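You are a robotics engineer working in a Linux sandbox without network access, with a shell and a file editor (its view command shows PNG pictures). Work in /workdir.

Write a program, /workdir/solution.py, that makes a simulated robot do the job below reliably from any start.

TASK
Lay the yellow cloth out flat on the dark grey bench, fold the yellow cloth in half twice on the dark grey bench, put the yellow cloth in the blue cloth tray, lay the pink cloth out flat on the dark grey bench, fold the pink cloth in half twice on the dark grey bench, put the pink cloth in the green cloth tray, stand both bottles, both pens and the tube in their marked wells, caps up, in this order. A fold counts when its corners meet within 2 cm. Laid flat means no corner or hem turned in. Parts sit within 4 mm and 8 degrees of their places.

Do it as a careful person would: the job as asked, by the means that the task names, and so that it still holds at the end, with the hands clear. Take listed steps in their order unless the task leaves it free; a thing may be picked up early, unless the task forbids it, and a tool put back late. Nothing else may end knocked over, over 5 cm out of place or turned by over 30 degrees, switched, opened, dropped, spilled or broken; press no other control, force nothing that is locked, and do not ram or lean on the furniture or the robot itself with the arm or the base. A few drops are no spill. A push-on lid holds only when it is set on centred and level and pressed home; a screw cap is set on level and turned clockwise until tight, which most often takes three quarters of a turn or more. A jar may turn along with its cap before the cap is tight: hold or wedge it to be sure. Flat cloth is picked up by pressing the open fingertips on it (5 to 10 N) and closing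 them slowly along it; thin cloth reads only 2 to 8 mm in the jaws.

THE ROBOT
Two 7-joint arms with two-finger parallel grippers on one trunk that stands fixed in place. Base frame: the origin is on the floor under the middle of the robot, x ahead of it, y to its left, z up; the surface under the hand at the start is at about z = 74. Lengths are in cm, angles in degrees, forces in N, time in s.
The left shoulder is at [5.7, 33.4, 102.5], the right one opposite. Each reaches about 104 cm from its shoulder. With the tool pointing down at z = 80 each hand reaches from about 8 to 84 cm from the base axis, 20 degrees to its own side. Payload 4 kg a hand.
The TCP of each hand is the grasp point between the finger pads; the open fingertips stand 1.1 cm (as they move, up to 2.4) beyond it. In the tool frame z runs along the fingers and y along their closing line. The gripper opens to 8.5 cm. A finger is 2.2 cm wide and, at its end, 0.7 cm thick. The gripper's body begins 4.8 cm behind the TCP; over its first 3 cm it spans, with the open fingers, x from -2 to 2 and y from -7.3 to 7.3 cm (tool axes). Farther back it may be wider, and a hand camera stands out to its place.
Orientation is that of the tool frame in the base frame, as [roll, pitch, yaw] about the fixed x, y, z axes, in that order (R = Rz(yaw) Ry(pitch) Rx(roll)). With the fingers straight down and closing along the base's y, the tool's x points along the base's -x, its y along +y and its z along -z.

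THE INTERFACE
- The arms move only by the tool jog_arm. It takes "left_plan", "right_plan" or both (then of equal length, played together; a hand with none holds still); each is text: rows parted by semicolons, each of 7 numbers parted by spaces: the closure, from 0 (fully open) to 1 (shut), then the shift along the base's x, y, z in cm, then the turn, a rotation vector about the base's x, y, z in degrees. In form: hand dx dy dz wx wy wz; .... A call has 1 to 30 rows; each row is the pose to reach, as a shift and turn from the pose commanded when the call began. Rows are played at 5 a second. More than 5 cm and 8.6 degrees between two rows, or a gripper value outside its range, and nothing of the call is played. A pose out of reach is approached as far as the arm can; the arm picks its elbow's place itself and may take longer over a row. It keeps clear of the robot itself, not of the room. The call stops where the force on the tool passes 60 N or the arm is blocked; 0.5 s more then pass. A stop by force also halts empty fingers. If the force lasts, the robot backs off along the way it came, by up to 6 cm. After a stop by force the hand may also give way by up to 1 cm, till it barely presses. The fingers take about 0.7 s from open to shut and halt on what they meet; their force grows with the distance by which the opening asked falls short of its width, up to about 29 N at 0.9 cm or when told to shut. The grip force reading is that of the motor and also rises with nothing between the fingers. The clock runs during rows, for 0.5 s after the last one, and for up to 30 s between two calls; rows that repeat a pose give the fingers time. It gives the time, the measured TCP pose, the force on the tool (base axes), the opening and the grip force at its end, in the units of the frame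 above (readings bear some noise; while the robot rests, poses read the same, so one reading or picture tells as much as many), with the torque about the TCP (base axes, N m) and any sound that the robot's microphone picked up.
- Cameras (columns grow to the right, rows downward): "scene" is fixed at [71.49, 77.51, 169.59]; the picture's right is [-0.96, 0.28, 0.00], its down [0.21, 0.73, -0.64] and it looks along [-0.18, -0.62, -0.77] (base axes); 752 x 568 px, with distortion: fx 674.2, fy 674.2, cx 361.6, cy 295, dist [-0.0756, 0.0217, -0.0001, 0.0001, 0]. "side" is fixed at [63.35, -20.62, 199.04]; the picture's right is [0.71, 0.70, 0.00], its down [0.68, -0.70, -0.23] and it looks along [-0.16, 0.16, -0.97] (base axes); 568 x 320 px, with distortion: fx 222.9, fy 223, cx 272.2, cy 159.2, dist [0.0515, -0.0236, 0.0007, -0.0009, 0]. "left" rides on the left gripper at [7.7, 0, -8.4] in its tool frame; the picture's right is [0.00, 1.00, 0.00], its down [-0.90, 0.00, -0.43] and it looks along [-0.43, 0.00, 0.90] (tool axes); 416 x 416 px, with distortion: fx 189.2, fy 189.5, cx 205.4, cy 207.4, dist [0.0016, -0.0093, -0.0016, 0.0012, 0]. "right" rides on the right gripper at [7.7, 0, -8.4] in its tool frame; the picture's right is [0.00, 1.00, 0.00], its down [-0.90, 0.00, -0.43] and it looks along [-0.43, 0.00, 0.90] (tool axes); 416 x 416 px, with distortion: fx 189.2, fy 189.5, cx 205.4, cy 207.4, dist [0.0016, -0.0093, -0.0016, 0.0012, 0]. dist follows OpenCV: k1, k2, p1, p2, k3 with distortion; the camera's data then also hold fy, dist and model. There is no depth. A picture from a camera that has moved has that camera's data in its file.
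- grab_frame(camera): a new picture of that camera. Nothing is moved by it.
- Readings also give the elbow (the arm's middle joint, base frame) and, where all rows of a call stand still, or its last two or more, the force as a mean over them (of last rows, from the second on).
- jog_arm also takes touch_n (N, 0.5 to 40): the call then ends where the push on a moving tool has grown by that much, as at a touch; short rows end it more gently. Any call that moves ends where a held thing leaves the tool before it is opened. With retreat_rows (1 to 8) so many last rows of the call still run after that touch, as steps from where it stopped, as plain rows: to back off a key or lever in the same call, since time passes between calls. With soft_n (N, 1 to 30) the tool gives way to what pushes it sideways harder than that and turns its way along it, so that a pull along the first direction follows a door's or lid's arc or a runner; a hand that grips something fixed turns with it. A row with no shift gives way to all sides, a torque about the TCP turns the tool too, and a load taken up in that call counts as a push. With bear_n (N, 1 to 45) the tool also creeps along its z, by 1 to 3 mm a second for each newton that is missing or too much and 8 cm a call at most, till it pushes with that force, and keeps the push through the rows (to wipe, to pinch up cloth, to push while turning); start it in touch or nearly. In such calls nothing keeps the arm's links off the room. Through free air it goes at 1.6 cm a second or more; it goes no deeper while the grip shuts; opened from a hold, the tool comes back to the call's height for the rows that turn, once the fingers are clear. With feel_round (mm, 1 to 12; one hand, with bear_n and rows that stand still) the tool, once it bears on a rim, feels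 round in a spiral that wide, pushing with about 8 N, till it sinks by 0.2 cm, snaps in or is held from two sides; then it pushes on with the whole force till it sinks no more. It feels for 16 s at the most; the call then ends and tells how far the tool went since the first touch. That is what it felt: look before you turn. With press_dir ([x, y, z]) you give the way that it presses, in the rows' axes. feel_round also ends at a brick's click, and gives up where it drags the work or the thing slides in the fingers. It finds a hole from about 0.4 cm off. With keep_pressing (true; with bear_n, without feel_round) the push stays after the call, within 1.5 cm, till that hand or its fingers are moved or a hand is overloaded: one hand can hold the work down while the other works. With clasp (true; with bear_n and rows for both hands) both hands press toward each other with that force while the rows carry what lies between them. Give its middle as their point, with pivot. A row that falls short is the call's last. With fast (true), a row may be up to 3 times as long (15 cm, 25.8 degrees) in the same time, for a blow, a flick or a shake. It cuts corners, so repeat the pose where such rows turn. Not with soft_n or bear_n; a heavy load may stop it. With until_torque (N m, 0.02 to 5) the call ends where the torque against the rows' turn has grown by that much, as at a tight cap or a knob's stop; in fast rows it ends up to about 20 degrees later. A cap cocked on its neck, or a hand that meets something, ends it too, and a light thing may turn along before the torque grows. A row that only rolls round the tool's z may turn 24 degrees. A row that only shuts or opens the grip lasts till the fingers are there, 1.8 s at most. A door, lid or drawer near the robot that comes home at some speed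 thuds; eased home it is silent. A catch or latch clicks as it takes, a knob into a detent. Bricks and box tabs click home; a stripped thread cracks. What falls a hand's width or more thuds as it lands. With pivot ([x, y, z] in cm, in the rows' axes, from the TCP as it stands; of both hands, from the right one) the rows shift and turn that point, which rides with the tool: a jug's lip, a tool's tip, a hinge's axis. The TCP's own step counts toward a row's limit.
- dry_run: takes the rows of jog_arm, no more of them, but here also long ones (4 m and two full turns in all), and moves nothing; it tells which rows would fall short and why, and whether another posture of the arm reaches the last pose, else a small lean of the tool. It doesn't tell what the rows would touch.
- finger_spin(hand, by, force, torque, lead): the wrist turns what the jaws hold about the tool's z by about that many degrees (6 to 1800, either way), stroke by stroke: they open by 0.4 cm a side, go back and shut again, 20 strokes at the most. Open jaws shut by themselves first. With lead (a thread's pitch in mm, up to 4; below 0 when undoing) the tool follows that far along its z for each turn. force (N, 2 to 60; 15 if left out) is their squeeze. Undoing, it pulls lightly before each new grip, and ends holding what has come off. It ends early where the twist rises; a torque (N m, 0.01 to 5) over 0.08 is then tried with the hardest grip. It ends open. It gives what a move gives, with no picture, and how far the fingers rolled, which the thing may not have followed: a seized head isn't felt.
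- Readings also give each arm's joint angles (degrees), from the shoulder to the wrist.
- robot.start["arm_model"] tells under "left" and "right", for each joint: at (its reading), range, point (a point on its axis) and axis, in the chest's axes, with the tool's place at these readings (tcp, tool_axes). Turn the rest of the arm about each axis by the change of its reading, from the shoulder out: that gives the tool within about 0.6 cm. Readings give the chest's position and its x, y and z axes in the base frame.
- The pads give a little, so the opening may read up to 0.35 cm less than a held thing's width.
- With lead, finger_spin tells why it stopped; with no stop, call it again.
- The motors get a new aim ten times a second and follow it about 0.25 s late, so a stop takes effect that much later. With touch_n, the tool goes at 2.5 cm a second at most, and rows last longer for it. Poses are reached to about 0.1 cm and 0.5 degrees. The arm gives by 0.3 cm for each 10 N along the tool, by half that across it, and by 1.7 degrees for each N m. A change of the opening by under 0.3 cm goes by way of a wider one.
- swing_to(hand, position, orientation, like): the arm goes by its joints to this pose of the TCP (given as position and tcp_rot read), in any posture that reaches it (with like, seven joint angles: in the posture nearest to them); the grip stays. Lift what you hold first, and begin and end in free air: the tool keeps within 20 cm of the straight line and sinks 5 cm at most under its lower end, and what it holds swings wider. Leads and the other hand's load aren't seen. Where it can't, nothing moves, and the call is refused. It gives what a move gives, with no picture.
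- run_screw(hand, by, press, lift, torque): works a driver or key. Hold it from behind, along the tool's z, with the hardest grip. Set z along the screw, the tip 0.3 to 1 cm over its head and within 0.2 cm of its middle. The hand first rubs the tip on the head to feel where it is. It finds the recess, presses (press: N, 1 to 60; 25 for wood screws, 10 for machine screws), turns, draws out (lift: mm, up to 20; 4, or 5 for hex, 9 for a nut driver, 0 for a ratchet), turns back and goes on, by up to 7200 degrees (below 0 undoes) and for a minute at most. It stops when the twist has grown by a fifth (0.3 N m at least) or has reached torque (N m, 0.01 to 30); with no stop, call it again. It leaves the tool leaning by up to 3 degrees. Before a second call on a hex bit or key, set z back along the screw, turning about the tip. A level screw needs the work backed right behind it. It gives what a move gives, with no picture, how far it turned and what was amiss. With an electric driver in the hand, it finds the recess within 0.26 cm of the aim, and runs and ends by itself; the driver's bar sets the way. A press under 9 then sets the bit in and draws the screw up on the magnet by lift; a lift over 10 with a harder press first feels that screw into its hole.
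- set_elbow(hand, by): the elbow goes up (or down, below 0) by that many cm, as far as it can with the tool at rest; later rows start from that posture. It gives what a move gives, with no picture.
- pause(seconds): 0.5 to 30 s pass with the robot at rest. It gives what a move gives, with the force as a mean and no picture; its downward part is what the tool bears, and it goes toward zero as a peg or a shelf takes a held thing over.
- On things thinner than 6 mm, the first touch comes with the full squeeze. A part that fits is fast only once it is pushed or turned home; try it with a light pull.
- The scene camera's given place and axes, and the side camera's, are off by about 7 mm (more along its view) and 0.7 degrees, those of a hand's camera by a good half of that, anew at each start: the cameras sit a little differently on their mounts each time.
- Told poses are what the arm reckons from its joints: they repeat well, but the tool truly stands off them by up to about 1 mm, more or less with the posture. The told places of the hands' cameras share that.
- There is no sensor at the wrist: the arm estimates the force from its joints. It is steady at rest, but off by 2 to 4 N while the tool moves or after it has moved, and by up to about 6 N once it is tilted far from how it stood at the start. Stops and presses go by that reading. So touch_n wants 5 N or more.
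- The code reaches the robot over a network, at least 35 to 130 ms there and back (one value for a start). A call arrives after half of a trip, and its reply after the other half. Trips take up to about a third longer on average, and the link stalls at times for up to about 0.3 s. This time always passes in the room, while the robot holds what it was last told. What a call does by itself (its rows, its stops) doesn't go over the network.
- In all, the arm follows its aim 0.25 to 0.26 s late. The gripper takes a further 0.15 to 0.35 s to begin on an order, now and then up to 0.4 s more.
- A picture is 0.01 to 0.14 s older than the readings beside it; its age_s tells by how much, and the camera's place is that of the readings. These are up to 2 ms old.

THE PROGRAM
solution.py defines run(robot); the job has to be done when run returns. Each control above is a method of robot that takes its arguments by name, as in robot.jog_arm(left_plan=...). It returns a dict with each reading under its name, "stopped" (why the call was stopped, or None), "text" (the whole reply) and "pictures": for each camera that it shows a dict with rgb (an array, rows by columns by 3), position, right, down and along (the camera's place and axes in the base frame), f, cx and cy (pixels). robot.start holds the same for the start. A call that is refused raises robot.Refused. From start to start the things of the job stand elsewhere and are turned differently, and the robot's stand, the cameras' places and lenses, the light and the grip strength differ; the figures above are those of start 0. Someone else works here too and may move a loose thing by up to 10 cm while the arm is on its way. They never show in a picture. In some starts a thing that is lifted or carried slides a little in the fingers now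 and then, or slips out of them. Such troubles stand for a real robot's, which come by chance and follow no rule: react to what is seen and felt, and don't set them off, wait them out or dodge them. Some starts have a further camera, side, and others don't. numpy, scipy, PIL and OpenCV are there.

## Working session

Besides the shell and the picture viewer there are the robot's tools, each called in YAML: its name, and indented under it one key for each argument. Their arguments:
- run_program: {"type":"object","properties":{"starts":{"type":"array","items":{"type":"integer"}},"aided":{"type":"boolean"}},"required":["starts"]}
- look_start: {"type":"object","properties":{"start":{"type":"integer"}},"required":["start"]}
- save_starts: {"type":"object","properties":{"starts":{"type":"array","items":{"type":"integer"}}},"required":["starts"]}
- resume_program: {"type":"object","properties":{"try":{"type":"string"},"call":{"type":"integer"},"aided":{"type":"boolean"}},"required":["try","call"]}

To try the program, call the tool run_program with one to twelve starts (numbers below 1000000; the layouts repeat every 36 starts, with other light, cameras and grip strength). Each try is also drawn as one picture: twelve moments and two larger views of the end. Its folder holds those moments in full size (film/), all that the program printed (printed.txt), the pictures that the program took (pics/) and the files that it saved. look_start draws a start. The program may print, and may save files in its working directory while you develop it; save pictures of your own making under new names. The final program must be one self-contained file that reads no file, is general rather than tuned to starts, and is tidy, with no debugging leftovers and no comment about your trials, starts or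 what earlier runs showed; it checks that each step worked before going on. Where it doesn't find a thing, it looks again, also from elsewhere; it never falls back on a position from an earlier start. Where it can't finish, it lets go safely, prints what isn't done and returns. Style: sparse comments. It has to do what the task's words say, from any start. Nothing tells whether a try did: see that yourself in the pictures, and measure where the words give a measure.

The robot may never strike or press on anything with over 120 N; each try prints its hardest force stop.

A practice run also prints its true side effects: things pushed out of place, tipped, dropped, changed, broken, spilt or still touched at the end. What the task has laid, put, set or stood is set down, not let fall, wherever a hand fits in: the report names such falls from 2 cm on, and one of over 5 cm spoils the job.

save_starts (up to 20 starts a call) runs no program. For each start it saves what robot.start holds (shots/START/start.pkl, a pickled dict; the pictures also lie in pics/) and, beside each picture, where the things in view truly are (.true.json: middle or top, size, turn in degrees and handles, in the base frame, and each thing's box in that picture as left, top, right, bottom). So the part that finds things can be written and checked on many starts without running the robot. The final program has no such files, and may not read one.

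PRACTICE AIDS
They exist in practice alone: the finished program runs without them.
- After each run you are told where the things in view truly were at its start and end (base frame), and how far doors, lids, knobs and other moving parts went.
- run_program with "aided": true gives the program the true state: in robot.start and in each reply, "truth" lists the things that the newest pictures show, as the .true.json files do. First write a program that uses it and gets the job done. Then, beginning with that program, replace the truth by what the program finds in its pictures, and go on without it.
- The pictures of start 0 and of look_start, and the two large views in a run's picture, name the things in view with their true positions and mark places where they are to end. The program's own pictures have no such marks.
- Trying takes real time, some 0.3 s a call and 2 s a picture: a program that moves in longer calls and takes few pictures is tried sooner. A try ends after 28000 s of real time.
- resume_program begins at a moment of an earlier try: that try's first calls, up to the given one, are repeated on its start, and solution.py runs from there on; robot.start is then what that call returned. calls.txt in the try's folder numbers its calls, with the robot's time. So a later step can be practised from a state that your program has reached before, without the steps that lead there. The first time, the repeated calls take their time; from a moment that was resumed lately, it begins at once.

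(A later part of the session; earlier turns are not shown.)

run_program:
  starts: [120,121,122,123,124,125,126,127,128,129,130,131]
  aided: true

```text
start 120: the program ran to its end; ended at 1175 s after 496 calls; force stops 0; side effects: yellow cloth is still touched; picture: runs/061_start120/film.png
truly, at the start (base frame, cm): yellow cloth middle [66.0, -1.6, 75.9], its own corners [[56.6, 0.0, 74.1], [64.0, -7.2, 74.1], [71.3, 2.7, 74.1], [63.7, 6.5, 74.2]], 31% lying open; dark grey bench top [58.8, -13.0, 74.0], turned -90.0 degrees; blue cloth tray top [59.3, -44.5, 74.4], turned -90.0 degrees; pink cloth middle [64.2, -21.2, 75.7], its own corners [[53.8, -22.5, 74.1], [62.8, -22.6, 74.1], [72.2, -30.1, 74.3], [63.6, -24.1, 75.0]], 30% lying open; green cloth tray top [36.8, -44.5, 74.4], turned -90.0 degrees; kit block middle [68.6, 21.8, 75.5], turned -5.0 degrees; alcohol bottle middle [44.6, 6.4, 78.7], turned 11.0 degrees; cleaner bottle middle [54.5, 23.6, 78.7], turned 74.0 degrees; swab tube middle [46.4, -1.3, 78.1], turned 65.0 degrees; flux pen middle [43.3, 19.3, 74.8], turned 13.0 degrees; oil pen middle [38.2, 24.7, 74.8], turned 0.0 degrees; blue cloth tray middle [59.3, -44.5, 75.2], turned -90.0 degrees; green cloth tray middle [36.8, -44.5, 75.2], turned -90.0 degrees; black plug middle [50.3, 46.3, 74.6], turned -90.0 degrees
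truly, at the end (base frame, cm): yellow cloth middle [47.1, -15.7, 74.4], its own corners [[59.9, -11.8, 74.4], [56.0, -24.1, 74.1], [34.0, -27.9, 74.1], [35.3, -7.8, 74.2]], 72% lying open; dark grey bench top [58.8, -13.0, 74.0], turned -90.0 degrees; blue cloth tray top [59.3, -44.5, 74.4], turned -90.0 degrees; pink cloth middle [80.8, -20.5, 76.0], its own corners [[78.7, -11.7, 74.1], [81.1, -13.5, 74.1], [80.3, -26.1, 74.1], [80.8, -30.2, 74.1]], 24% lying open; green cloth tray top [36.8, -44.5, 74.4], turned -90.0 degrees; kit block middle [68.6, 21.8, 75.5], turned -5.0 degrees; alcohol bottle middle [44.6, 6.4, 78.7], turned 11.0 degrees; cleaner bottle middle [54.5, 23.6, 78.7], turned 74.0 degrees; swab tube middle [52.8, 9.0, 78.1], turned 65.0 degrees; flux pen middle [43.3, 19.3, 74.8], turned 13.0 degrees; oil pen middle [38.2, 24.7, 74.8], turned 0.0 degrees; green cloth tray middle [36.8, -44.5, 75.2], turned -90.0 degrees; blue cloth tray middle [59.3, -44.5, 75.2], turned -90.0 degrees
TIME UP ['the yellow cloth']

start 121: the program ran to its end; ended at 1044 s after 452 calls; force stops 0; side effects: none; picture: runs/061_start121/film.png
truly, at the start (base frame, cm): yellow cloth middle [65.2, 11.7, 75.8], its own corners [[56.6, 14.0, 74.1], [59.0, 6.8, 75.3], [74.8, 10.2, 74.1], [66.8, 20.0, 74.2]], 31% lying open; dark grey bench top [63.8, 2.0, 74.0], turned -90.0 degrees; blue cloth tray top [64.3, -29.5, 74.4], turned -90.0 degrees; pink cloth middle [64.7, -8.0, 75.7], its own corners [[56.5, -14.2, 74.1], [61.8, -9.9, 74.1], [77.4, -10.1, 74.1], [65.9, -11.9, 78.4]], 28% lying open; green cloth tray top [41.8, -29.5, 74.4], turned -90.0 degrees; kit block middle [54.7, 28.0, 75.5], turned -4.0 degrees; alcohol bottle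 middle [64.6, 44.1, 78.7], turned -110.0 degrees; cleaner bottle middle [58.7, 43.7, 78.7], turned -14.0 degrees; swab tube middle [49.6, 38.8, 78.1], turned 178.0 degrees; flux pen middle [41.5, 26.4, 74.8], turned -11.0 degrees; oil pen middle [34.5, 26.1, 74.8], turned -19.0 degrees; black test lead middle [42.1, 64.5, 74.3]; red test lead middle [42.1, 77.3, 74.3]; green cloth tray middle [41.8, -29.5, 75.2], turned -90.0 degrees; black plug middle [55.3, 67.7, 74.6], turned -90.0 degrees; blue cloth tray middle [64.3, -29.5, 75.2], turned -90.0 degrees
truly, at the end (base frame, cm): yellow cloth middle [64.3, -29.0, 74.8], its own corners [[70.8, -22.4, 74.5], [70.3, -22.7, 75.4], [69.8, -21.5, 74.9], [70.4, -22.0, 74.8]], 28% lying open; dark grey bench top [63.8, 2.0, 74.0], turned -90.0 degrees; blue cloth tray top [64.3, -29.5, 74.4], turned -90.0 degrees; pink cloth middle [42.0, -29.0, 74.8], its own corners [[48.7, -22.7, 75.4], [48.5, -22.3, 75.1], [48.2, -22.3, 74.6], [48.2, -22.8, 74.5]], 27% lying open; green cloth tray top [41.8, -29.5, 74.4], turned -90.0 degrees; kit block middle [54.7, 28.0, 75.5], turned -4.0 degrees; alcohol bottle middle [49.6, 30.9, 79.2], turned -110.0 degrees; cleaner bottle middle [55.2, 30.6, 79.2], turned -14.0 degrees; swab tube middle [60.5, 30.0, 78.6], turned -137.0 degrees; flux pen middle [51.7, 25.7, 80.7], turned -52.0 degrees; oil pen middle [57.4, 25.2, 80.7], turned -66.0 degrees; green cloth tray middle [41.8, -29.5, 75.2], turned -90.0 degrees; blue cloth tray middle [64.3, -29.5, 75.2], turned -90.0 degrees; black test lead middle [42.1, 64.5, 74.3]; black plug middle [55.3, 61.3, 74.6], turned -90.0 degrees

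start 122: the program ran to its end; ended at 1166 s after 471 calls; force stops 0; side effects: yellow cloth is still touched; picture: runs/061_start122/film.png
truly, at the start (base frame, cm): yellow cloth middle [65.8, 1.6, 76.2], its own corners [[58.0, 3.4, 74.1], [57.9, -3.9, 75.9], [74.0, 4.2, 74.1], [64.3, 8.7, 75.5]], 27% lying open; dark grey bench top [63.8, -13.0, 74.0], turned -90.0 degrees; blue cloth tray top [64.3, -44.5, 74.4], turned -90.0 degrees; pink cloth middle [59.2, -22.8, 75.7], its own corners [[50.9, -27.9, 74.1], [57.3, -25.2, 74.1], [68.0, -30.5, 74.2], [59.1, -28.5, 76.1]], 31% lying open; green cloth tray top [41.8, -44.5, 74.4], turned -90.0 degrees; kit block middle [67.9, 18.1, 75.5], turned -92.0 degrees; alcohol bottle middle [54.3, 12.8, 78.7], turned -88.0 degrees; cleaner bottle middle [48.2, 12.6, 78.7], turned 167.0 degrees; swab tube middle [53.1, 25.2, 78.1], turned 168.0 degrees; flux pen middle [41.8, 18.6, 74.8], turned 10.0 degrees; oil pen middle [34.8, 24.6, 74.8], turned 23.0 degrees; green cloth tray middle [41.8, -44.5, 75.2], turned -90.0 degrees; blue cloth tray middle [64.3, -44.5, 75.2], turned -90.0 degrees
truly, at the end (base frame, cm): yellow cloth middle [45.3, -21.2, 75.1], its own corners [[47.4, -14.0, 75.6], [53.3, -24.9, 74.2], [52.0, -21.2, 74.2], [47.6, -14.3, 75.4]], 24% lying open; dark grey bench top [63.8, -13.0, 74.0], turned -90.0 degrees; blue cloth tray top [64.3, -44.5, 74.4], turned -90.0 degrees; pink cloth middle [82.9, -17.3, 76.3], its own corners [[76.9, -21.4, 74.1], [83.6, -8.8, 74.4], [82.4, -15.9, 74.2], [82.3, -28.7, 74.7]], 26% lying open; green cloth tray top [41.8, -44.5, 74.4], turned -90.0 degrees; kit block middle [67.9, 18.1, 75.5], turned -92.0 degrees; alcohol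 bottle middle [54.3, 12.8, 78.7], turned -88.0 degrees; cleaner bottle middle [48.2, 12.6, 78.7], turned 167.0 degrees; swab tube middle [53.1, 25.2, 78.1], turned 168.0 degrees; flux pen middle [41.8, 18.6, 74.8], turned 10.0 degrees; oil pen middle [34.8, 24.6, 74.8], turned 23.0 degrees; green cloth tray middle [41.8, -44.5, 75.2], turned -90.0 degrees; blue cloth tray middle [64.3, -44.5, 75.2], turned -90.0 degrees; tissue box middle [93.3, -37.0, 76.7], turned -91.0 degrees
TIME UP ['the yellow cloth']

start 123: the program ran to its end; ended at 1182 s after 552 calls; force stops 0; side effects: none; picture: runs/061_start123/film.png
truly, at the start (base frame, cm): yellow cloth middle [74.4, 4.6, 75.8], its own corners [[66.4, 6.1, 74.1], [73.8, -1.2, 74.1], [81.3, 8.9, 74.1], [70.9, 12.5, 74.1]], 29% lying open; dark grey bench top [68.8, -8.0, 74.0], turned -90.0 degrees; blue cloth tray top [69.3, -39.5, 74.4], turned -90.0 degrees; pink cloth middle [67.8, -13.3, 75.7], its own corners [[59.5, -16.9, 74.1], [66.4, -14.7, 74.1], [76.0, -21.0, 74.1], [67.7, -16.4, 74.7]], 29% lying open; green cloth tray top [46.8, -39.5, 74.4], turned -90.0 degrees; kit block middle [67.5, 25.6, 75.5], turned 141.0 degrees; alcohol bottle middle [58.9, 2.1, 78.7], turned -92.0 degrees; cleaner bottle middle [49.3, 13.8, 78.7], turned 112.0 degrees; swab tube middle [39.6, 12.6, 78.1], turned 64.0 degrees; flux pen middle [46.0, 29.8, 74.8], turned 13.0 degrees; oil pen middle [38.7, 27.6, 74.8], turned 21.0 degrees; green cloth tray middle [46.8, -39.5, 75.2], turned -90.0 degrees; blue cloth tray middle [69.3, -39.5, 75.2], turned -90.0 degrees
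truly, at the end (base frame, cm): yellow cloth middle [69.5, -38.9, 74.8], its own corners [[76.0, -32.3, 75.2], [75.9, -32.0, 74.5], [75.4, -31.9, 74.5], [75.7, -32.8, 74.5]], 27% lying open; dark grey bench top [68.8, -8.0, 74.0], turned -90.0 degrees; blue cloth tray top [69.3, -39.5, 74.4], turned -90.0 degrees; pink cloth middle [47.1, -38.9, 74.8], its own corners [[53.8, -33.0, 74.5], [53.6, -32.3, 74.6], [53.6, -32.5, 74.8], [53.5, -32.7, 75.0]], 26% lying open; green cloth tray top [46.8, -39.6, 74.4], turned -90.0 degrees; kit block middle [67.5, 25.6, 75.5], turned 141.0 degrees; alcohol bottle middle [70.1, 20.2, 79.2], turned -92.0 degrees; cleaner bottle middle [65.8, 23.6, 79.2], turned 108.0 degrees; swab tube middle [61.4, 27.0, 78.6], turned 64.0 degrees; flux pen middle [71.1, 25.8, 80.7], turned -60.0 degrees; oil pen middle [66.8, 29.4, 80.7], turned -48.0 degrees; green cloth tray middle [46.8, -39.6, 75.2], turned -90.0 degrees; black test lead middle [47.1, 54.5, 74.3]; black plug middle [60.4, 51.3, 74.6], turned -90.0 degrees; black plug middle [60.4, 57.7, 74.6], turned -90.0 degrees; blue cloth tray middle [69.3, -39.5, 75.2], turned -90.0 degrees

start 124: the program ran to its end; ended at 1142 s after 457 calls; force stops 0; side effects: pink cloth is still touched; picture: runs/061_start124/film.png
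truly, at the start (base frame, cm): yellow cloth middle [59.6, 4.9, 75.9], its own corners [[51.7, 7.8, 74.1], [50.9, 0.5, 75.1], [69.0, 3.5, 74.1], [60.3, 12.8, 74.4]], 32% lying open; dark grey bench top [58.8, -3.0, 74.0], turned -90.0 degrees; blue cloth tray top [59.3, -34.5, 74.4], turned -90.0 degrees; pink cloth middle [59.8, -13.4, 75.8], its own corners [[50.8, -16.3, 74.1], [58.0, -14.4, 74.1], [68.8, -20.2, 74.1], [55.9, -16.5, 77.0]], 27% lying open; green cloth tray top [36.8, -34.5, 74.4], turned -90.0 degrees; kit block middle [63.0, 26.2, 75.5], turned -52.0 degrees; alcohol bottle middle [43.0, 30.9, 78.7], turned 66.0 degrees; cleaner bottle middle [35.5, 40.6, 78.7], turned -43.0 degrees; swab tube middle [44.2, 17.9, 78.1], turned -108.0 degrees; flux pen middle [36.2, 29.5, 74.8], turned -3.0 degrees; oil pen middle [27.1, 31.5, 74.8], turned -6.0 degrees; blue cloth tray middle [59.3, -34.5, 75.2], turned -90.0 degrees; green cloth tray middle [36.8, -34.5, 75.2], turned -90.0 degrees; tissue box middle [88.3, -27.0, 76.7], turned -91.0 degrees; black plug middle [50.4, 56.3, 74.6], turned -90.0 degrees
truly, at the end (base frame, cm): yellow cloth middle [59.4, -34.1, 74.8], its own corners [[53.1, -27.2, 74.8], [53.4, -27.8, 75.4], [53.2, -27.8, 74.5], [53.3, -27.4, 74.6]], 27% lying open; dark grey bench top [58.8, -3.0, 74.0], turned -90.0 degrees; blue cloth tray top [59.3, -34.5, 74.4], turned -90.0 degrees; pink cloth middle [42.5, -8.6, 75.0], its own corners [[27.9, -9.2, 74.1], [38.5, -11.8, 75.9], [56.3, -3.5, 75.0], [53.5, -2.0, 74.4]], 31% lying open; green cloth tray top [36.8, -34.5, 74.4], turned -90.0 degrees; kit block middle [63.0, 26.2, 75.5], turned -52.0 degrees; alcohol bottle middle [43.0, 30.9, 78.7], turned 66.0 degrees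; cleaner bottle middle [35.5, 40.6, 78.7], turned -43.0 degrees; swab tube middle [44.2, 17.9, 78.1], turned -108.0 degrees; flux pen middle [36.2, 29.5, 74.8], turned -3.0 degrees; oil pen middle [27.1, 31.5, 74.8], turned -6.0 degrees; green cloth tray middle [36.8, -34.5, 75.2], turned -90.0 degrees; blue cloth tray middle [59.3, -34.5, 75.2], turned -90.0 degrees; tissue box middle [88.3, -27.0, 76.7], turned -91.0 degrees
TIME UP ['the pink cloth']

start 125: the program ran to its end; ended at 1185 s after 508 calls; force stops 0; side effects: yellow cloth is still touched; picture: runs/061_start125/film.png
truly, at the start (base frame, cm): yellow cloth middle [60.2, 1.7, 75.8], its own corners [[51.6, 4.0, 74.1], [54.0, -3.2, 75.3], [69.8, 0.2, 74.1], [61.8, 10.0, 74.2]], 31% lying open; dark grey bench top [58.8, -8.0, 74.0], turned -90.0 degrees; blue cloth tray top [59.3, -39.5, 74.4], turned -90.0 degrees; pink cloth middle [67.1, -15.8, 75.7], its own corners [[58.2, -19.4, 74.1], [65.4, -17.8, 74.1], [75.2, -24.9, 74.1], [63.6, -20.1, 75.3]], 31% lying open; green cloth tray top [36.8, -39.5, 74.4], turned -90.0 degrees; kit block middle [70.8, 20.2, 75.5], turned 0.0 degrees; alcohol bottle middle [36.6, 35.8, 78.7], turned 76.0 degrees; cleaner bottle middle [47.9, 31.8, 78.7], turned -3.0 degrees; swab tube middle [41.5, 6.4, 78.1], turned 61.0 degrees; flux pen middle [35.0, 18.2, 74.8], turned 2.0 degrees; oil pen middle [26.6, 23.9, 74.8], turned 7.0 degrees; green cloth tray middle [36.8, -39.5, 75.2], turned -90.0 degrees; blue cloth tray middle [59.3, -39.5, 75.2], turned -90.0 degrees
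truly, at the end (base frame, cm): yellow cloth middle [53.1, -9.6, 74.8], its own corners [[58.8, -19.9, 74.1], [58.2, -0.9, 74.1], [60.3, 0.3, 74.4], [58.6, -20.0, 74.2]], 37% lying open; dark grey bench top [58.8, -8.0, 74.0], turned -90.0 degrees; blue cloth tray top [59.7, -39.8, 74.4], turned -90.0 degrees; pink cloth middle [82.6, -15.5, 75.8], its own corners [[78.1, -17.9, 74.1], [82.6, -9.0, 74.1], [78.7, -16.9, 74.1], [75.6, -22.5, 74.1]], 29% lying open; green cloth tray top [36.8, -39.5, 74.4], turned -90.0 degrees; kit block middle [70.8, 20.2, 75.5], turned 0.0 degrees; alcohol bottle middle [36.6, 35.8, 78.7], turned 76.0 degrees; cleaner bottle middle [47.9, 31.8, 78.7], turned -3.0 degrees; swab tube middle [43.1, 11.5, 78.1], turned 61.0 degrees; flux pen middle [35.0, 18.2, 74.8], turned 2.0 degrees; oil pen middle [26.6, 23.9, 74.8], turned 7.0 degrees; blue cloth tray middle [59.7, -39.8, 75.2], turned -90.0 degrees; green cloth tray middle [36.8, -39.5, 75.2], turned -90.0 degrees; tissue box middle [88.3, -32.0, 76.7], turned -91.0 degrees
TIME UP ['the yellow cloth']

start 126: the program ran to its end; ended at 833 s after 415 calls; force stops 0; side effects: none; picture: runs/061_start126/film.png
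truly, at the start (base frame, cm): yellow cloth middle [65.9, 11.1, 75.8], its own corners [[57.0, 13.4, 74.1], [65.3, 7.0, 74.1], [73.4, 15.5, 74.1], [63.0, 18.3, 75.2]], 28% lying open; dark grey bench top [58.8, 2.0, 74.0], turned -90.0 degrees; blue cloth tray top [59.3, -29.5, 74.4], turned -90.0 degrees; pink cloth middle [56.9, -8.6, 75.6], its own corners [[49.3, -13.7, 74.1], [56.6, -11.4, 74.1], [65.7, -15.5, 74.1], [56.5, -12.4, 75.3]], 30% lying open; green cloth tray top [36.8, -29.5, 74.4], turned -90.0 degrees; kit block middle [73.4, 31.1, 75.5], turned -165.0 degrees; alcohol bottle middle [42.7, 27.7, 78.7], turned -8.0 degrees; cleaner bottle middle [44.1, 42.5, 78.7], turned 66.0 degrees; swab tube middle [43.6, 20.1, 78.1], turned 14.0 degrees; flux pen middle [36.0, 26.7, 74.8], turned 9.0 degrees; oil pen middle [28.4, 31.6, 74.8], turned 3.0 degrees; green cloth tray middle [36.8, -29.5, 75.2], turned -90.0 degrees; blue cloth tray middle [59.3, -29.5, 75.2], turned -90.0 degrees
truly, at the end (base frame, cm): yellow cloth middle [59.4, -28.9, 74.8], its own corners [[53.0, -22.2, 74.9], [53.3, -23.0, 74.5], [53.5, -22.1, 74.6], [53.2, -22.0, 74.7]], 26% lying open; dark grey bench top [58.8, 2.0, 74.0], turned -90.0 degrees; blue cloth tray top [59.3, -29.6, 74.4], turned -90.0 degrees; pink cloth middle [36.7, -28.5, 74.8], its own corners [[43.2, -21.9, 74.7], [43.1, -22.1, 75.5], [42.7, -21.7, 74.5], [42.2, -21.5, 74.8]], 26% lying open; green cloth tray top [36.8, -29.5, 74.4], turned -90.0 degrees; kit block middle [73.4, 31.1, 75.5], turned -165.0 degrees; alcohol bottle middle [79.4, 29.9, 79.2], turned 22.0 degrees; cleaner bottle middle [74.0, 28.5, 79.2], turned 66.0 degrees; swab tube middle [68.7, 27.1, 78.6], turned 44.0 degrees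; flux pen middle [75.4, 34.3, 80.7], turned -57.0 degrees; oil pen middle [69.8, 32.6, 80.7], turned -68.0 degrees; green cloth tray middle [36.8, -29.5, 75.2], turned -90.0 degrees; blue cloth tray middle [59.3, -29.6, 75.2], turned -90.0 degrees; black plug middle [50.3, 61.3, 74.6], turned -90.0 degrees; black test lead middle [37.1, 64.5, 74.3]; black plug middle [50.3, 67.7, 74.6], turned -90.0 degrees

start 127: the program ran to its end; ended at 1119 s after 482 calls; force stops 0; side effects: pink cloth is still touched; picture: runs/061_start127/film.png
truly, at the start (base frame, cm): yellow cloth middle [55.2, 1.7, 75.8], its own corners [[46.7, 4.0, 74.1], [49.0, -3.2, 75.3], [64.8, 0.2, 74.1], [56.8, 10.0, 74.2]], 31% lying open; dark grey bench top [53.8, -8.0, 74.0], turned -90.0 degrees; blue cloth tray top [54.3, -39.5, 74.4], turned -90.0 degrees; pink cloth middle [58.3, -16.7, 75.7], its own corners [[49.0, -20.7, 74.1], [56.4, -18.8, 74.1], [68.7, -21.6, 74.1], [57.3, -20.6, 76.2]], 31% lying open; green cloth tray top [31.8, -39.5, 74.4], turned -90.0 degrees; kit block middle [60.6, 19.5, 75.5], turned -4.0 degrees; alcohol bottle middle [36.9, 18.3, 78.7], turned 101.0 degrees; cleaner bottle middle [43.3, 25.1, 78.7], turned 37.0 degrees; swab tube middle [31.0, 28.7, 78.1], turned 94.0 degrees; flux pen middle [30.7, 17.7, 74.8], turned -11.0 degrees; oil pen middle [25.7, 21.6, 74.8], turned -2.0 degrees; blue cloth tray middle [54.3, -39.5, 75.2], turned -90.0 degrees; green cloth tray middle [31.8, -39.5, 75.2], turned -90.0 degrees
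truly, at the end (base frame, cm): yellow cloth middle [54.2, -39.0, 74.8], its own corners [[48.0, -32.7, 74.5], [48.1, -32.1, 74.7], [48.1, -32.1, 74.8], [48.5, -33.4, 75.0]], 27% lying open; dark grey bench top [53.8, -8.0, 74.0], turned -90.0 degrees; blue cloth tray top [54.3, -39.5, 74.4], turned -90.0 degrees; pink cloth middle [49.5, -9.7, 74.7], its own corners [[55.9, 0.8, 74.3], [55.8, 0.4, 74.1], [56.4, -19.5, 74.1], [56.4, -17.8, 74.5]], 38% lying open; green cloth tray top [31.8, -39.5, 74.4], turned -90.0 degrees; kit block middle [60.6, 19.5, 75.5], turned -4.0 degrees; alcohol bottle middle [36.9, 18.3, 78.7], turned 101.0 degrees; cleaner bottle middle [43.3, 25.1, 78.7], turned 37.0 degrees; swab tube middle [31.0, 28.7, 78.1], turned 94.0 degrees; flux pen middle [30.7, 17.7, 74.8], turned -11.0 degrees; oil pen middle [25.7, 21.6, 74.8], turned -2.0 degrees; blue cloth tray middle [54.3, -39.5, 75.2], turned -90.0 degrees; green cloth tray middle [31.8, -39.5, 75.2], turned -90.0 degrees; tissue box middle [83.3, -32.0, 76.7], turned -91.0 degrees
TIME UP ['the pink cloth']

start 128: the program ran to its end; ended at 1102 s after 458 calls; force stops 0; side effects: yellow cloth is still touched; picture: runs/061_start128/film.png
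truly, at the start (base frame, cm): yellow cloth middle [68.1, 13.8, 76.0], its own corners [[60.8, 18.7, 74.1], [57.6, 11.4, 74.6], [77.1, 12.2, 74.1], [68.7, 21.2, 74.5]], 30% lying open; dark grey bench top [68.8, 2.0, 74.0], turned -90.0 degrees; blue cloth tray top [69.3, -29.5, 74.4], turned -90.0 degrees; pink cloth middle [69.1, -7.5, 75.9], its own corners [[62.2, -13.7, 74.1], [69.5, -9.8, 74.1], [79.9, -10.4, 74.1], [69.9, -11.2, 77.1]], 29% lying open; green cloth tray top [46.8, -29.5, 74.4], turned -90.0 degrees; kit block middle [64.4, 33.0, 75.5], turned 170.0 degrees; alcohol bottle middle [55.6, 17.3, 78.7], turned 45.0 degrees; cleaner bottle middle [50.6, 30.4, 78.7], turned -5.0 degrees; swab tube middle [50.3, 40.1, 78.1], turned 34.0 degrees; flux pen middle [45.3, 29.4, 74.8], turned 2.0 degrees; oil pen middle [38.0, 26.3, 74.8], turned 21.0 degrees; green cloth tray middle [46.8, -29.5, 75.2], turned -90.0 degrees; blue cloth tray middle [69.3, -29.5, 75.2], turned -90.0 degrees
truly, at the end (base frame, cm): yellow cloth middle [44.5, -1.7, 74.7], its own corners [[52.4, -0.7, 74.4], [52.0, -1.6, 74.1], [49.8, 3.1, 74.8], [51.1, 2.2, 74.4]], 24% lying open; dark grey bench top [68.8, 2.0, 74.0], turned -90.0 degrees; blue cloth tray top [69.3, -29.5, 74.4], turned -90.0 degrees; pink cloth middle [89.8, -9.1, 75.9], its own corners [[88.3, -0.3, 74.4], [86.2, -9.5, 74.1], [91.7, -20.0, 74.1], [86.8, -14.4, 75.1]], 23% lying open; green cloth tray top [46.8, -29.5, 74.4], turned -90.0 degrees; kit block middle [64.4, 33.0, 75.5], turned 170.0 degrees; alcohol bottle middle [53.4, 21.1, 78.7], turned 45.0 degrees; cleaner bottle middle [50.6, 30.4, 78.7], turned -5.0 degrees; swab tube middle [50.3, 40.1, 78.1], turned 34.0 degrees; flux pen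 middle [45.3, 29.4, 74.8], turned 2.0 degrees; oil pen middle [38.0, 26.3, 74.8], turned 21.0 degrees; green cloth tray middle [46.8, -29.5, 75.2], turned -90.0 degrees; blue cloth tray middle [69.3, -29.5, 75.2], turned -90.0 degrees
TIME UP ['the yellow cloth']

start 129: the program ran to its end; ended at 1234 s after 586 calls; force stops 0; side effects: none; picture: runs/061_start129/film.png
truly, at the start (base frame, cm): yellow cloth middle [65.2, 1.7, 75.8], its own corners [[56.6, 4.0, 74.1], [59.0, -3.2, 75.3], [74.8, 0.2, 74.1], [66.8, 10.0, 74.2]], 31% lying open; dark grey bench top [63.8, -8.0, 74.0], turned -90.0 degrees; blue cloth tray top [64.3, -39.5, 74.4], turned -90.0 degrees; pink cloth middle [62.4, -17.3, 76.0], its own corners [[54.1, -20.2, 74.1], [60.8, -18.2, 74.1], [70.7, -24.2, 74.1], [59.2, -19.5, 77.4]], 27% lying open; green cloth tray top [41.8, -39.5, 74.4], turned -90.0 degrees; kit block middle [69.3, 21.0, 75.5], turned -84.0 degrees; alcohol bottle middle [45.5, 9.9, 78.7], turned 133.0 degrees; cleaner bottle middle [58.5, 27.0, 78.7], turned -28.0 degrees; swab tube middle [51.4, 9.2, 78.1], turned 146.0 degrees; flux pen middle [42.4, 30.9, 74.8], turned 21.0 degrees; oil pen middle [33.5, 15.0, 74.8], turned -2.0 degrees; green cloth tray middle [41.8, -39.5, 75.2], turned -90.0 degrees; blue cloth tray middle [64.3, -39.5, 75.2], turned -90.0 degrees; black plug middle [55.3, 51.3, 74.6], turned -90.0 degrees
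truly, at the end (base frame, cm): yellow cloth middle [64.2, -38.7, 74.8], its own corners [[69.5, -31.8, 74.9], [70.4, -32.2, 74.8], [70.4, -32.0, 74.5], [70.1, -31.7, 74.6]], 27% lying open; dark grey bench top [63.8, -8.0, 74.0], turned -90.0 degrees; blue cloth tray top [64.3, -39.5, 74.4], turned -90.0 degrees; pink cloth middle [41.4, -39.0, 74.9], its own corners [[47.8, -32.2, 75.1], [47.3, -31.8, 74.6], [46.1, -31.7, 74.6], [47.2, -32.8, 74.5]], 27% lying open; green cloth tray top [41.8, -39.5, 74.4], turned -90.0 degrees; kit block middle [69.3, 21.0, 75.5], turned -84.0 degrees; alcohol bottle middle [71.5, 26.7, 79.2], turned 132.0 degrees; cleaner bottle middle [71.9, 21.2, 79.2], turned -28.0 degrees; swab tube middle [72.5, 15.8, 78.6], turned 145.0 degrees; flux pen middle [66.6, 23.4, 80.7], turned -56.0 degrees; oil pen middle [67.2, 17.9, 80.7], turned 15.0 degrees; green cloth tray middle [41.8, -39.5, 75.2], turned -90.0 degrees; black test lead middle [42.1, 54.5, 74.3]; black plug middle [55.3, 51.3, 74.6], turned -90.0 degrees; blue cloth tray middle [64.3, -39.5, 75.2], turned -90.0 degrees; black plug middle [55.3, 57.7, 74.6], turned -90.0 degrees

start 130: the program ran to its end; ended at 1182 s after 500 calls; force stops 0; side effects: pink cloth is still touched; picture: runs/061_start130/film.png
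truly, at the start (base frame, cm): yellow cloth middle [64.6, 10.0, 75.6], its own corners [[55.2, 12.3, 74.1], [56.8, 5.3, 74.1], [71.1, 10.2, 74.1], [66.3, 19.8, 74.1]], 36% lying open; dark grey bench top [58.8, 2.0, 74.0], turned -90.0 degrees; blue cloth tray top [59.3, -29.5, 74.4], turned -90.0 degrees; pink cloth middle [65.9, -9.3, 75.8], its own corners [[56.0, -13.0, 74.1], [63.3, -11.0, 74.1], [76.9, -12.1, 74.1], [63.7, -13.9, 76.3]], 26% lying open; green cloth tray top [36.8, -29.5, 74.4], turned -90.0 degrees; kit block middle [67.1, 36.7, 75.5], turned 48.0 degrees; alcohol bottle middle [31.3, 21.3, 78.7], turned 82.0 degrees; cleaner bottle middle [39.4, 11.2, 78.7], turned 143.0 degrees; swab tube middle [42.4, 41.7, 78.1], turned -159.0 degrees; flux pen middle [45.6, 31.8, 74.8], turned 34.0 degrees; oil pen middle [37.6, 23.6, 74.8], turned -8.0 degrees; blue cloth tray middle [59.3, -29.5, 75.2], turned -90.0 degrees; green cloth tray middle [36.8, -29.5, 75.2], turned -90.0 degrees; black plug middle [50.4, 61.3, 74.6], turned -90.0 degrees
truly, at the end (base frame, cm): yellow cloth middle [59.5, -28.8, 74.8], its own corners [[66.1, -22.7, 75.8], [65.8, -21.8, 74.8], [65.7, -21.8, 74.6], [65.2, -22.4, 74.5]], 27% lying open; dark grey bench top [58.8, 2.0, 74.0], turned -90.0 degrees; blue cloth tray top [59.3, -29.5, 74.4], turned -90.0 degrees; pink cloth middle [47.4, -2.2, 74.3], its own corners [[60.6, -16.1, 74.3], [60.6, 11.1, 74.1], [35.4, 11.9, 74.1], [35.2, -15.7, 74.1]], 93% lying open; green cloth tray top [36.8, -29.5, 74.4], turned -90.0 degrees; kit block middle [67.1, 36.7, 75.5], turned 48.0 degrees; alcohol bottle middle [31.3, 21.3, 78.7], turned 82.0 degrees; cleaner bottle middle [45.4, 21.3, 78.7], turned 144.0 degrees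; swab tube middle [42.4, 41.7, 78.1], turned -159.0 degrees; flux pen middle [45.6, 31.8, 74.8], turned 34.0 degrees; oil pen middle [35.0, 34.7, 74.8], turned -9.0 degrees; green cloth tray middle [36.8, -29.5, 75.2], turned -90.0 degrees; blue cloth tray middle [59.3, -29.5, 75.2], turned -90.0 degrees
TIME UP ['the pink cloth']

start 131: the program ran to its end; ended at 1101 s after 481 calls; force stops 0; side effects: none; picture: runs/061_start131/film.png
truly, at the start (base frame, cm): yellow cloth middle [68.6, -0.1, 75.9], its own corners [[60.3, 2.9, 74.1], [59.8, -4.6, 74.4], [75.9, -0.2, 74.1], [68.4, 7.8, 74.3]], 29% lying open; dark grey bench top [68.8, -8.0, 74.0], turned -90.0 degrees; blue cloth tray top [69.3, -39.5, 74.4], turned -90.0 degrees; pink cloth middle [73.2, -18.4, 75.6], its own corners [[64.7, -23.0, 74.1], [71.8, -20.4, 74.1], [81.7, -26.6, 74.1], [73.3, -20.7, 75.6]], 32% lying open; green cloth tray top [46.8, -39.5, 74.4], turned -90.0 degrees; kit block middle [71.1, 17.2, 75.5], turned -176.0 degrees; alcohol bottle middle [55.7, 13.9, 78.7], turned 171.0 degrees; cleaner bottle middle [49.8, 14.0, 78.7], turned 54.0 degrees; swab tube middle [74.9, 36.0, 78.1], turned 152.0 degrees; flux pen middle [51.5, 25.8, 74.8], turned -15.0 degrees; oil pen middle [39.0, 28.0, 74.8], turned 18.0 degrees; green cloth tray middle [46.8, -39.5, 75.2], turned -90.0 degrees; blue cloth tray middle [69.3, -39.5, 75.2], turned -90.0 degrees
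truly, at the end (base frame, cm): yellow cloth middle [69.2, -39.2, 74.8], its own corners [[74.9, -32.1, 74.9], [75.6, -32.9, 74.6], [75.4, -32.6, 74.7], [75.2, -32.0, 74.8]], 26% lying open; dark grey bench top [68.8, -8.0, 74.0], turned -90.0 degrees; blue cloth tray top [69.3, -39.5, 74.4], turned -90.0 degrees; pink cloth middle [46.6, -39.0, 74.8], its own corners [[52.7, -32.1, 74.6], [53.1, -33.0, 74.5], [53.2, -32.7, 74.9], [53.0, -32.2, 74.7]], 27% lying open; green cloth tray top [46.8, -39.5, 74.4], turned -90.0 degrees; kit block middle [71.1, 17.2, 75.5], turned -176.0 degrees; alcohol bottle middle [55.7, 13.9, 78.7], turned 171.0 degrees; cleaner bottle middle [49.8, 14.0, 78.7], turned 54.0 degrees; swab tube middle [74.9, 36.0, 78.1], turned 152.0 degrees; flux pen middle [51.5, 25.8, 74.8], turned -15.0 degrees; oil pen middle [39.0, 28.0, 74.8], turned 18.0 degrees; green cloth tray middle [46.8, -39.5, 75.2], turned -90.0 degrees; blue cloth tray middle [69.3, -39.5, 75.2], turned -90.0 degrees
TIME UP ['the alcohol bottle']
```

```bash
cd /workdir && python3 dev/f6.py 061; python3 dev/r2.py 061 | cut -c1-900
```

```text
061_start120 #154  try 1 q 1.7 far 3     | ears 1:0.4/0.0 3:0.6/0.0 | f1 gaps 0.3 0.5 1b- z0.1 3T+ z0.2
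061_start121 #164  try 1 q 2.4 far 2 ACC | ears 1:0.1/0.4 3:0.0/0.3 | f1 gaps 0.6 0.6 1T+ z0.6 3b- z0.1
061_start121 #325  try 1 q 1.0 far 3 ACC | ears 1:0.0/0.0 3:0.0/0.0 | f1 gaps 0.3 0.5 1b+ z0.3 3T- z0.3
061_start122 #400  try 1 q 2.0 far 1     | ears 1:0.2/0.0 3:0.0/0.0 | f1 gaps 0.6 0.4 1T- z0.2 3T+ z0.6
061_start123 #155  try 1 q 2.5 far 3     | ears 1:0.3/0.4 3:0.5/0.6 | f1 gaps 0.4 1.1 1b+ z0.1 3T- z1.2
061_start123 #296  try 1 q 2.2 far 3 ACC | ears 1:0.3/0.8 3:0.2/0.3 | f1 gaps 0.4 0.7 1b+ z0.1 3T- z0.6
061_start123 #422  try 1 q 1.2 far 0 ACC | ears 1:0.3/0.5 3:0.3/0.0 | f1 gaps 0.4 0.2 1b- z0.1 3T+ z0.2
061_start124 #104  try 1 q 0.7 far 0 ACC | ears 1:0.4/0.3 3:0.3/0.0 | f1 gaps 0.5 0.4 1T+ z0.6 3b- z0.1
061_start124 #263  try 1 q 2.6 far 1     | ears 1:0.3/0.2 3:0.2/0.4 | f1 gaps 1.1 1.0 1T- z0.8 3T+ z0.1
061_start125 #167  try 1 q 2.7 far 1 ACC | ears 1:0.1/0.4 3:0.0/0.1 | f1 gaps 1.0 0.6 1T+ z0.7 3T- z0.1
061_start125 #394  try 1 q 7.1 far 1     | ears 1:0.3/0.2 3:0.0/0.4 | f1 gaps 0.7 0.1 1T+ z0.8 3b- z0.1
061_start126 #95   try 1 q 2.1 far 1     | ears 1:0.6/0.0 3:0.0/0.1 | f1 gaps 0.6 1.1 1T- z0.3 3b+ z0.1
061_start126 #273  try 1 q 1.7 far 3 ACC | ears 1:0.5/0.2 3:0.4/0.2 | f1 gaps 0.4 0.2 1T+ z0.7 3b- z0.1
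061_start127 #90   try 1 q 1.5 far 0 ACC | ears 1:0.2/0.2 3:0.4/0.1 | f1 gaps 0.8 1.1 1T+ z0.5 3b- z0.1
061_start127 #251  try 1 q 2.1 far 3 ACC | ears 1:0.1/0.5 3:0.8/0.0 | f1 gaps 0.9 0.4 1b- z0.1 3T+ z0.3
061_start128 #128  try 1 q 6.1 far 3     | ears 1:0.4/0.8 3:0.0/0.0 | f1 gaps 0.2 0.4 1b+ z0.1 3T- z0.3
061_start128 #381  try 1 q 2.8 far 1     | ears 1:0.0/0.4 3:0.0/0.2 | f1 gaps 1.0 0.9 1T- z0.6 3b+ z0.1
061_start129 #141  try 1 q 1.9 far 2     | ears 1:0.2/0.0 3:0.1/0.0 | f1 gaps 0.4 0.6 1T+ z0.2 3b- z0.8
061_start129 #284  try 1 q 1.6 far 1     | ears 1:0.1/0.0 3:0.0/0.0 | f1 gaps 1.2 0.5 1T+ z0.1 3b- z0.2
061_start129 #439  try 1 q 4.1 far 3     | ears 1:0.3/0.5 3:0.4/0.8 | f1 gaps 0.7 1.4 1T+ z0.1 3T- z1.0
061_start130 #421  try 1 q 3.5 far 3 ACC | ears 1:0.5/0.8 3:0.5/0.2 | f1 gaps 0.2 0.4 1b+ z0.1 3T- z0.5
061_start131 #82   try 1 q 3.1 far 2     | ears 1:0.4/0.6 3:0.6/0.6 | f1 gaps 0.2 0.6 1b- z0.1 3T+ z0.8
061_start131 #233  try 1 q 1.8 far 1 ACC | ears 1:0.1/0.0 3:0.0/0.0 | f1 gaps 0.3 0.4 1T- z0.2 3b+ z0.1
061_start131 #435  try 1 q 2.3 far 1 ACC | ears 1:0.4/0.8 3:0.5/0.6 | f1 gaps 0.3 1.0 1T- z1.1 3b+ z0.1
runs/061_start120 206 PARK@30 163 PARK@42 
  DONE the @42 t=78
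    229 >pp- 313 >pf+ 350 >pp- 416 >pf+ 694 >ffW- 757F c3:0.6 c2:0.0 c0:0.0 c1:0.4 
   @138 FOLD1/1 lean21 382(h0.3,0.5) 
   @154 FOLD2/1 lean28 SHORT@181 SHORT@182 SHORT@183 198!(q1.7) 196(q1.7) NOSE@196 195(q1.6) NOSE@210 193(q1.6) NOSE@227 194(q1.6) NOSE@244 104(q7.6) >fetch 243 >fp+ 333 >ff- 523 >ffW- 732 c0:0.0^ c3:0.2 c1:2.4 c2:0.6^ @336EAR caught 731 c0:0.1^ c3:0.2 c1:3.2 c2:0.6^ @355EAR missed >ffW+X 650 >ff+ 641 >ffW- 659 >ffW- 660 >ff- 657 >ffW- 746 c2:0.3 c3:0.2 c1:2.4^ c0:0.2 >ffW+X 585 >ff- END@496
runs/061_start121 204 PARK@14 144 PARK@26 
  DONE the @26 t=74
    222 >pp+ 410 >fp- 583 >fp+ 633 >ffW- 564 >ffW+ 730 >ffW+ 740F c2:0.1 c3:0.0 c1:0.1^ c0:0.0 
   @148 FOLD1/1 lean28 376(h0.6,0.6) 
   @164 FOLD2/1 lean28 195(q2.4) NOSE@193 184(q1.3) STOWED@205 
  DONE yellow @205 t=515
    149 >fetch 288 >fp- 280 >fp+ 368 >fp+ 309 >pf- 663 >ffW+ 749F c1:0.0 c2:0.4 c0:0.4^ c3:0.0 
   @309 FOLD1/1 lean28 382(h0.3,0.5) 
   @325 FOLD2/1 lean28 195(q1.0) NOSE@352 177(q0.6) STOWED@364 
  DONE pink @364 t=903
    
  DONE alcohol @382 t=936
    
  DONE cleaner @398 t=957
    
  DONE flux @414 t=984
    
  DONE oil @432 t=1015
    
  DONE swab @450 t=1041
    END@452
runs/061_start122 212 PARK@14 181 PARK@28 
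  DONE the @28 t=75
    188 >fp+ 348 >fp- 449 >fp+ 607 >ffW+ 760F c2:0.3 c3:0.2 c1:0.9^ c0:0.4 >ffW+X 660 >ffW- 689 >ffW+ 724 >ffW- 718 c1:0.0 c0:1.2 c2:0.6 c3:1.3 >ffW-X 649 >ffW+ 746F c2:0.1 c3:1.2^ c1:0.3 c0:0.5^ >ffW+X 655 >ffW- 737 c1:0.0 c0:0.0 c2:0.2 c3:0.3 >ffW+ 744F c0:0.1 c3:1.3 c1:0.1 c2:0.1 >ffW-X 614 >ffW+ 756F c0:0.0 c1:0.1 c3:1.0^ c2:0.0 >ffW+X 618 >ffW- 705 >ffW+ 727 >ffW+ 710 >ffW- 744F c3:0.0 c2:0.5 c0:0.7 c1:0.2 
   @383 FOLD1/1 lean21 376(h0.6,0.4) 
   @400 FOLD2/1 lean21 187(q2.0) 131(q4.7) >fetch 215 >fp END@471
runs/061_start123 197 PARK@26 198 PARK@38 
  DONE the @38 t=77
    213 >pp+ 354 >ff- 490 >pf+ 505 >ffW- 727 >ffW+ 747F c1:0.3^ c2:0.4^ c0:0.3 c3:0.5^ 
   @138 FOLD1/1 lean28 380(h0.4,1.1) 
   @155 FOLD2/1 lean28 200(q2.5) 212 >pp+ 434 >ff- 690 >ffW+ 719 >ffW- 729F c1:0.3^ c2:0.6 c0:0.1 c3:0.2 
   @280 FOLD1/1 lean28 372(h0.4,0.7) 
   @296 FOLD2/1 lean28 192(q2.2) NOSE@324 178(q0.9) STOWED@337 
  DONE yellow @337 t=775
    203 >pp- 474 >ff- 658 >ffW- 746F c2:0.3 c1:0.3^ c3:0.3 c0:0.5 
   @405 FOLD1/1 lean28 376(h0.2,0.4) 
   @422 FOLD2/1 lean28 193(q1.2) NOSE@450 171(q0.7) STOWED@462 
  DONE pink @462 t=1037
    
  DONE alcohol @482 t=1072
    
  DONE cleaner @498 t=1095
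    
  DONE flux @514 t=1121
    
  DONE oil @530 t=1148
    
  DONE swab @550 t=1178
    END@552
runs/061_start124 194 PARK@14 170 PARK@25 
  DONE the @25 t=70
    222 >pp+ 374 >fp- 619 >ff+ 750F c1:0.4 c2:0.3 c0:0.0 c3:0.3 
   @88 FOLD1/1 lean28 379(h0.5,0.4) 
   @104 FOLD2/1 lean28 190(q0.7) NOSE@132 181(q0.7) STOWED@144 
  DONE yellow @144 t=344
    172 >fetch 270 >pp+ 377(h3.0,4.8) >ffW+ 412 >fp- 286 >pp+ 654 >ffW- 736F c3:0.2^ c0:0.0 c2:0.3 c1:0.3 
   @247 FOLD1/1 lean28 383(h1.0,1.1) 
   @263 FOLD2/1 lean28 204!(q2.6) 201(q2.6) 173(q7.9) >fp- 188 >pp- 226 >pp+ 242 >pf- 624 >ffW+ 742F c2:0.3 c1:0.1 c3:0.3 c0:0.1 
   @418 FOLD1/1 lean28 368(h0.3,1.5) 301 >ff END@457
runs/061_start125 206 PARK@25 199 PARK@37 
  DONE the @37 t=75
    222 >pp+ 223 >pp- 404! 413 >fp+ 660 >ffW- 724 >ffW+ 732F c1:0.1^ c2:0.1 c0:0.2 c3:0.0 
   @151 FOLD1/1 lean28 374(h1.0,0.6) 
   @167 FOLD2/1 lean21 192(q2.7) NOSE@195 184!(q2.7) STOWED@206 192(q2.7) 324 >fp+ 273 >pp+ 491 >ff- 715 c1:0.0^ c2:0.3 c0:0.4 c3:2.5^ @291EAR caught 721 >ffW+ 620 >ffW- 465 >ffW+ 700 >ffW- 741F c2:0.1 c3:0.0^ c1:0.3 c0:0.3 
   @378 FOLD1/1 lean28 378(h0.1,0.7) 
   @394 FOLD2/1 lean21 197(q7.1) 483 >fp+ 586 >ffW- 745F c1:0.2 c0:0.1 c2:0.5^ c3:0.2 
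   @480 FOLD1/1 lean28 364(h0.3,1.8) 
   @496 FOLD2/1 END@508
runs/061_start126 209 PARK@14 156 PARK@25 
  DONE the @25 t=56
    201 >pp 477 >ff- 512 >ff+ 728F c0:0.1 c1:0.6 c3:0.0 c2:0.6 
   @79 FOLD1/1 lean28 372(h0.6,1.1) 
   @95 FOLD2/1 lean28 194!(q2.1) 194(q2.1) NOSE@131 181(q1.0) STOWED@144 
  DONE yellow @144 t=314
    159 >fetch 272 >ffW- 662 >ffW+ 691 >ffW- 705 >ffW- 749F c0:0.0 c3:0.3 c1:1.2^ c2:0.2^ @238EAR caught 751F c0:0.0 c3:0.4 c1:0.5 c2:0.1^ 
   @257 FOLD1/1 lean28 380(h0.4,0.2) 
   @273 FOLD2/1 lean28 191(q1.7) NOSE@300 61!(q1.7) STOWED@311 188(q1.7) NOSE@316 175(q1.1) STOWED@329 
  DONE pink @329 t=688
    
  DONE alcohol @347 t=722
    
  DONE cleaner @363 t=747
    
  DONE flux @379 t=775
    
  DONE oil @395 t=802
    
  DONE swab @413 t=830
    END@415
runs/061_start127 221 PARK@14 151 PARK@28 
  DONE the @28 t=83
    224 >pp+ 394 >ffW- 740F c1:0.2 c2:0.4 c0:0.1 c3:0.4 
   @74 FOLD1/1 lean28 379(h0.8,1.1) 
   @90 FOLD2/1 lean28 190(q1.5) NOSE@120 174!(q1.5) STOWED@131 190(q1.5) NOSE@136 159!(q1.5) STOWED@147 189(q1.5) NOSE@152 245 >pp+ 407 >pf- 712 >ffW+ 748F c3:0.8 c0:0.3 c2:0.1 c1:0.1^ 
   @235 FOLD1/1 lean28 373(h0.4,0.9) 
   @251 FOLD2/1 lean28 190(q2.1) NOSE@278 178(q1.4) STOWED@290 
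  DONE yellow @290 t=666
    154 >pf- 161 >pp+ 457 >pf- 535 >pp+ 568 >ffW- 746F c1:0.1 c0:0.3 c2:0.1 c3:1.0 @389EAR missed >ffW-X 665 >ffW+ 742F c1:0.1 c2:0.2 c0:0.0 c3:0.9^ @434EAR caught 740F c1:0.2 c2:0.2 c0:0.0 c3:0.1 
   @453 FOLD1/1 lean28 381(h0.7,0.8) 
   @469 FOLD2/1 END@482
runs/061_start128 195 PARK@25 160 PARK@37 
  DONE the @37 t=80
    207 >pp+ 447 >fp- 611 >ff+ 736 >ffW- 748F c1:0.4^ c2:0.5 c0:0.6 c3:0.0 
   @112 FOLD1/1 lean28 375(h0.2,0.4) 
   @128 FOLD2/1 lean28 197!(q6.1) 196(q6.1) 292 >pp- 285 >pp+ 261 >fp+ 418 >fp- 738 >ffW+ 690 >ffW- 747F c1:0.0 c0:0.7 c2:0.9 c3:0.1 @285EAR missed >ffW+X 522 >ff- 544 >ff- 628 >ffW+ 743F c3:0.0 c0:0.6 c2:0.5 c1:0.0^ 
   @364 FOLD1/1 lean28 383(h0.9,1.0) 
   @381 FOLD2/1 lean28 197(q2.8) 211(q6.7) >fp- 193!(q6.0) 203(q6.0) >ff END@458
runs/061_start129 182 PARK@37 159 PARK@48 
  DONE the @48 t=101
    220 >pp+ 519 >ffW- 737F c0:0.4 c1:0.1^ c3:1.4^ c2:0.7 >ffW-X 605 >ffW+ 752F c0:0.3 c3:0.1 c1:0.2 c2:0.2 
   @125 FOLD1/1 lean28 379(h0.4,0.6) 
   @141 FOLD2/1 lean28 177!(q1.9) 197(q1.9) NOSE@175 145 >fp- 193 >pp+ 717 >ffW- 732F c0:0.4 c3:0.0 c1:0.1 c2:0.5 
   @266 FOLD1/1 lean28 376(h1.2,0.5) 
   @284 FOLD2/1 lean28 175!(q1.6) 195(q1.6) NOSE@318 181(q1.0) STOWED@331 
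  DONE yellow @331 t=705
    162 >pp+ 267 >fp+ 217 >pp- 382 >pf+ 671 >ffW- 744F c1:0.3^ c2:0.4 c0:0.1 c3:0.4^ 
   @423 FOLD1/1 lean28 374(h0.7,1.4) 
   @439 FOLD2/1 lean28 180!(q4.1) 194(q4.1) NOSE@474 178(q1.8) STOWED@486 
  DONE pink @486 t=1052
    
  DONE alcohol @504 t=1086
    
  DONE cleaner @522 t=1112
    
  DONE flux @538 t=1139
    SHORT@558 SHORT@559 SHORT@560 
  DONE oil @566 t=1201
    
  DONE swab @584 t=1230
    END@586
runs/061_start130 182 PARK@37 148 PARK@49 
  DONE the @49 t=89
    255 >pp- 303(h7.8,7.4) >fp+ 300 >pf- 294 >fp- 252 >pf+ 372 >pf- 284 >pf+ 358 >pp- 317 >pp+ 420 >fp+ 374 >fp- 411 >pf+ 693 >ffW- 739F c2:0.1 c1:1.4 c3:0.5 c0:0.1 @303EAR missed >ffW+X 655 >ffW- 737 >ffW+ 737 >ffW+ 741F c1:1.1^ c2:0.5 c0:0.1^ c3:0.3 @385EAR caught 749F c1:0.5^ c2:0.3 c0:0.0^ c3:0.5 
   @405 FOLD1/1 lean28 377(h0.2,0.4) 
   @421 FOLD2/1 lean28 192(q3.5) NOSE@448 183(q1.0) STOWED@460 
  DONE yellow @460 t=1067
    150 >fetch 225 >pp+ 437 >ffW- END@500
runs/061_start131 222 PARK@14 168 PARK@25 
  DONE the @25 t=67
    209 >pp+ 469 >ffW- 750F c0:0.1 c1:0.4^ c3:0.6^ c2:0.3 
   @66 FOLD1/1 lean28 380(h0.2,0.6) 
   @82 FOLD2/1 lean28 198(q3.1) 173(q7.9) >fp- 225 >pp+ 364 >pf- 694 >ffW+ 653 >ffW- 741F c3:0.0 c2:0.3 c0:0.3 c1:0.1 
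   @217 FOLD1/1 lean28 378(h0.3,0.4) 
   @233 FOLD2/1 lean28 191(q1.8) NOSE@262 100!(q1.9) STOWED@270 190(q1.9) NOSE@275 179(q1.1) STOWED@288 
  DONE yellow @288 t=666
    171 >fetch 248 >fp+ 328(h0.4,2.1) >ffW- 733 c1:0.1 c0:0.0 c2:0.1 c3:2.6 >ffW+X 607 >ff- 685 >ffW+ 740F c3:1.2^ c0:0.2 c2:0.1 c1:0.4^ @399EAR caught 748F c3:0.5^ c0:0.2 c2:0.1 c1:0.4^ 
   @419 FOLD1/1 lean28 382(h1.0,0.3) 
   @435 FOLD2/1 lean28 200(q2.3) NOSE@465 176(q1.0) STOWED@477 
  DONE pink @477 t=1089
    END@481
```

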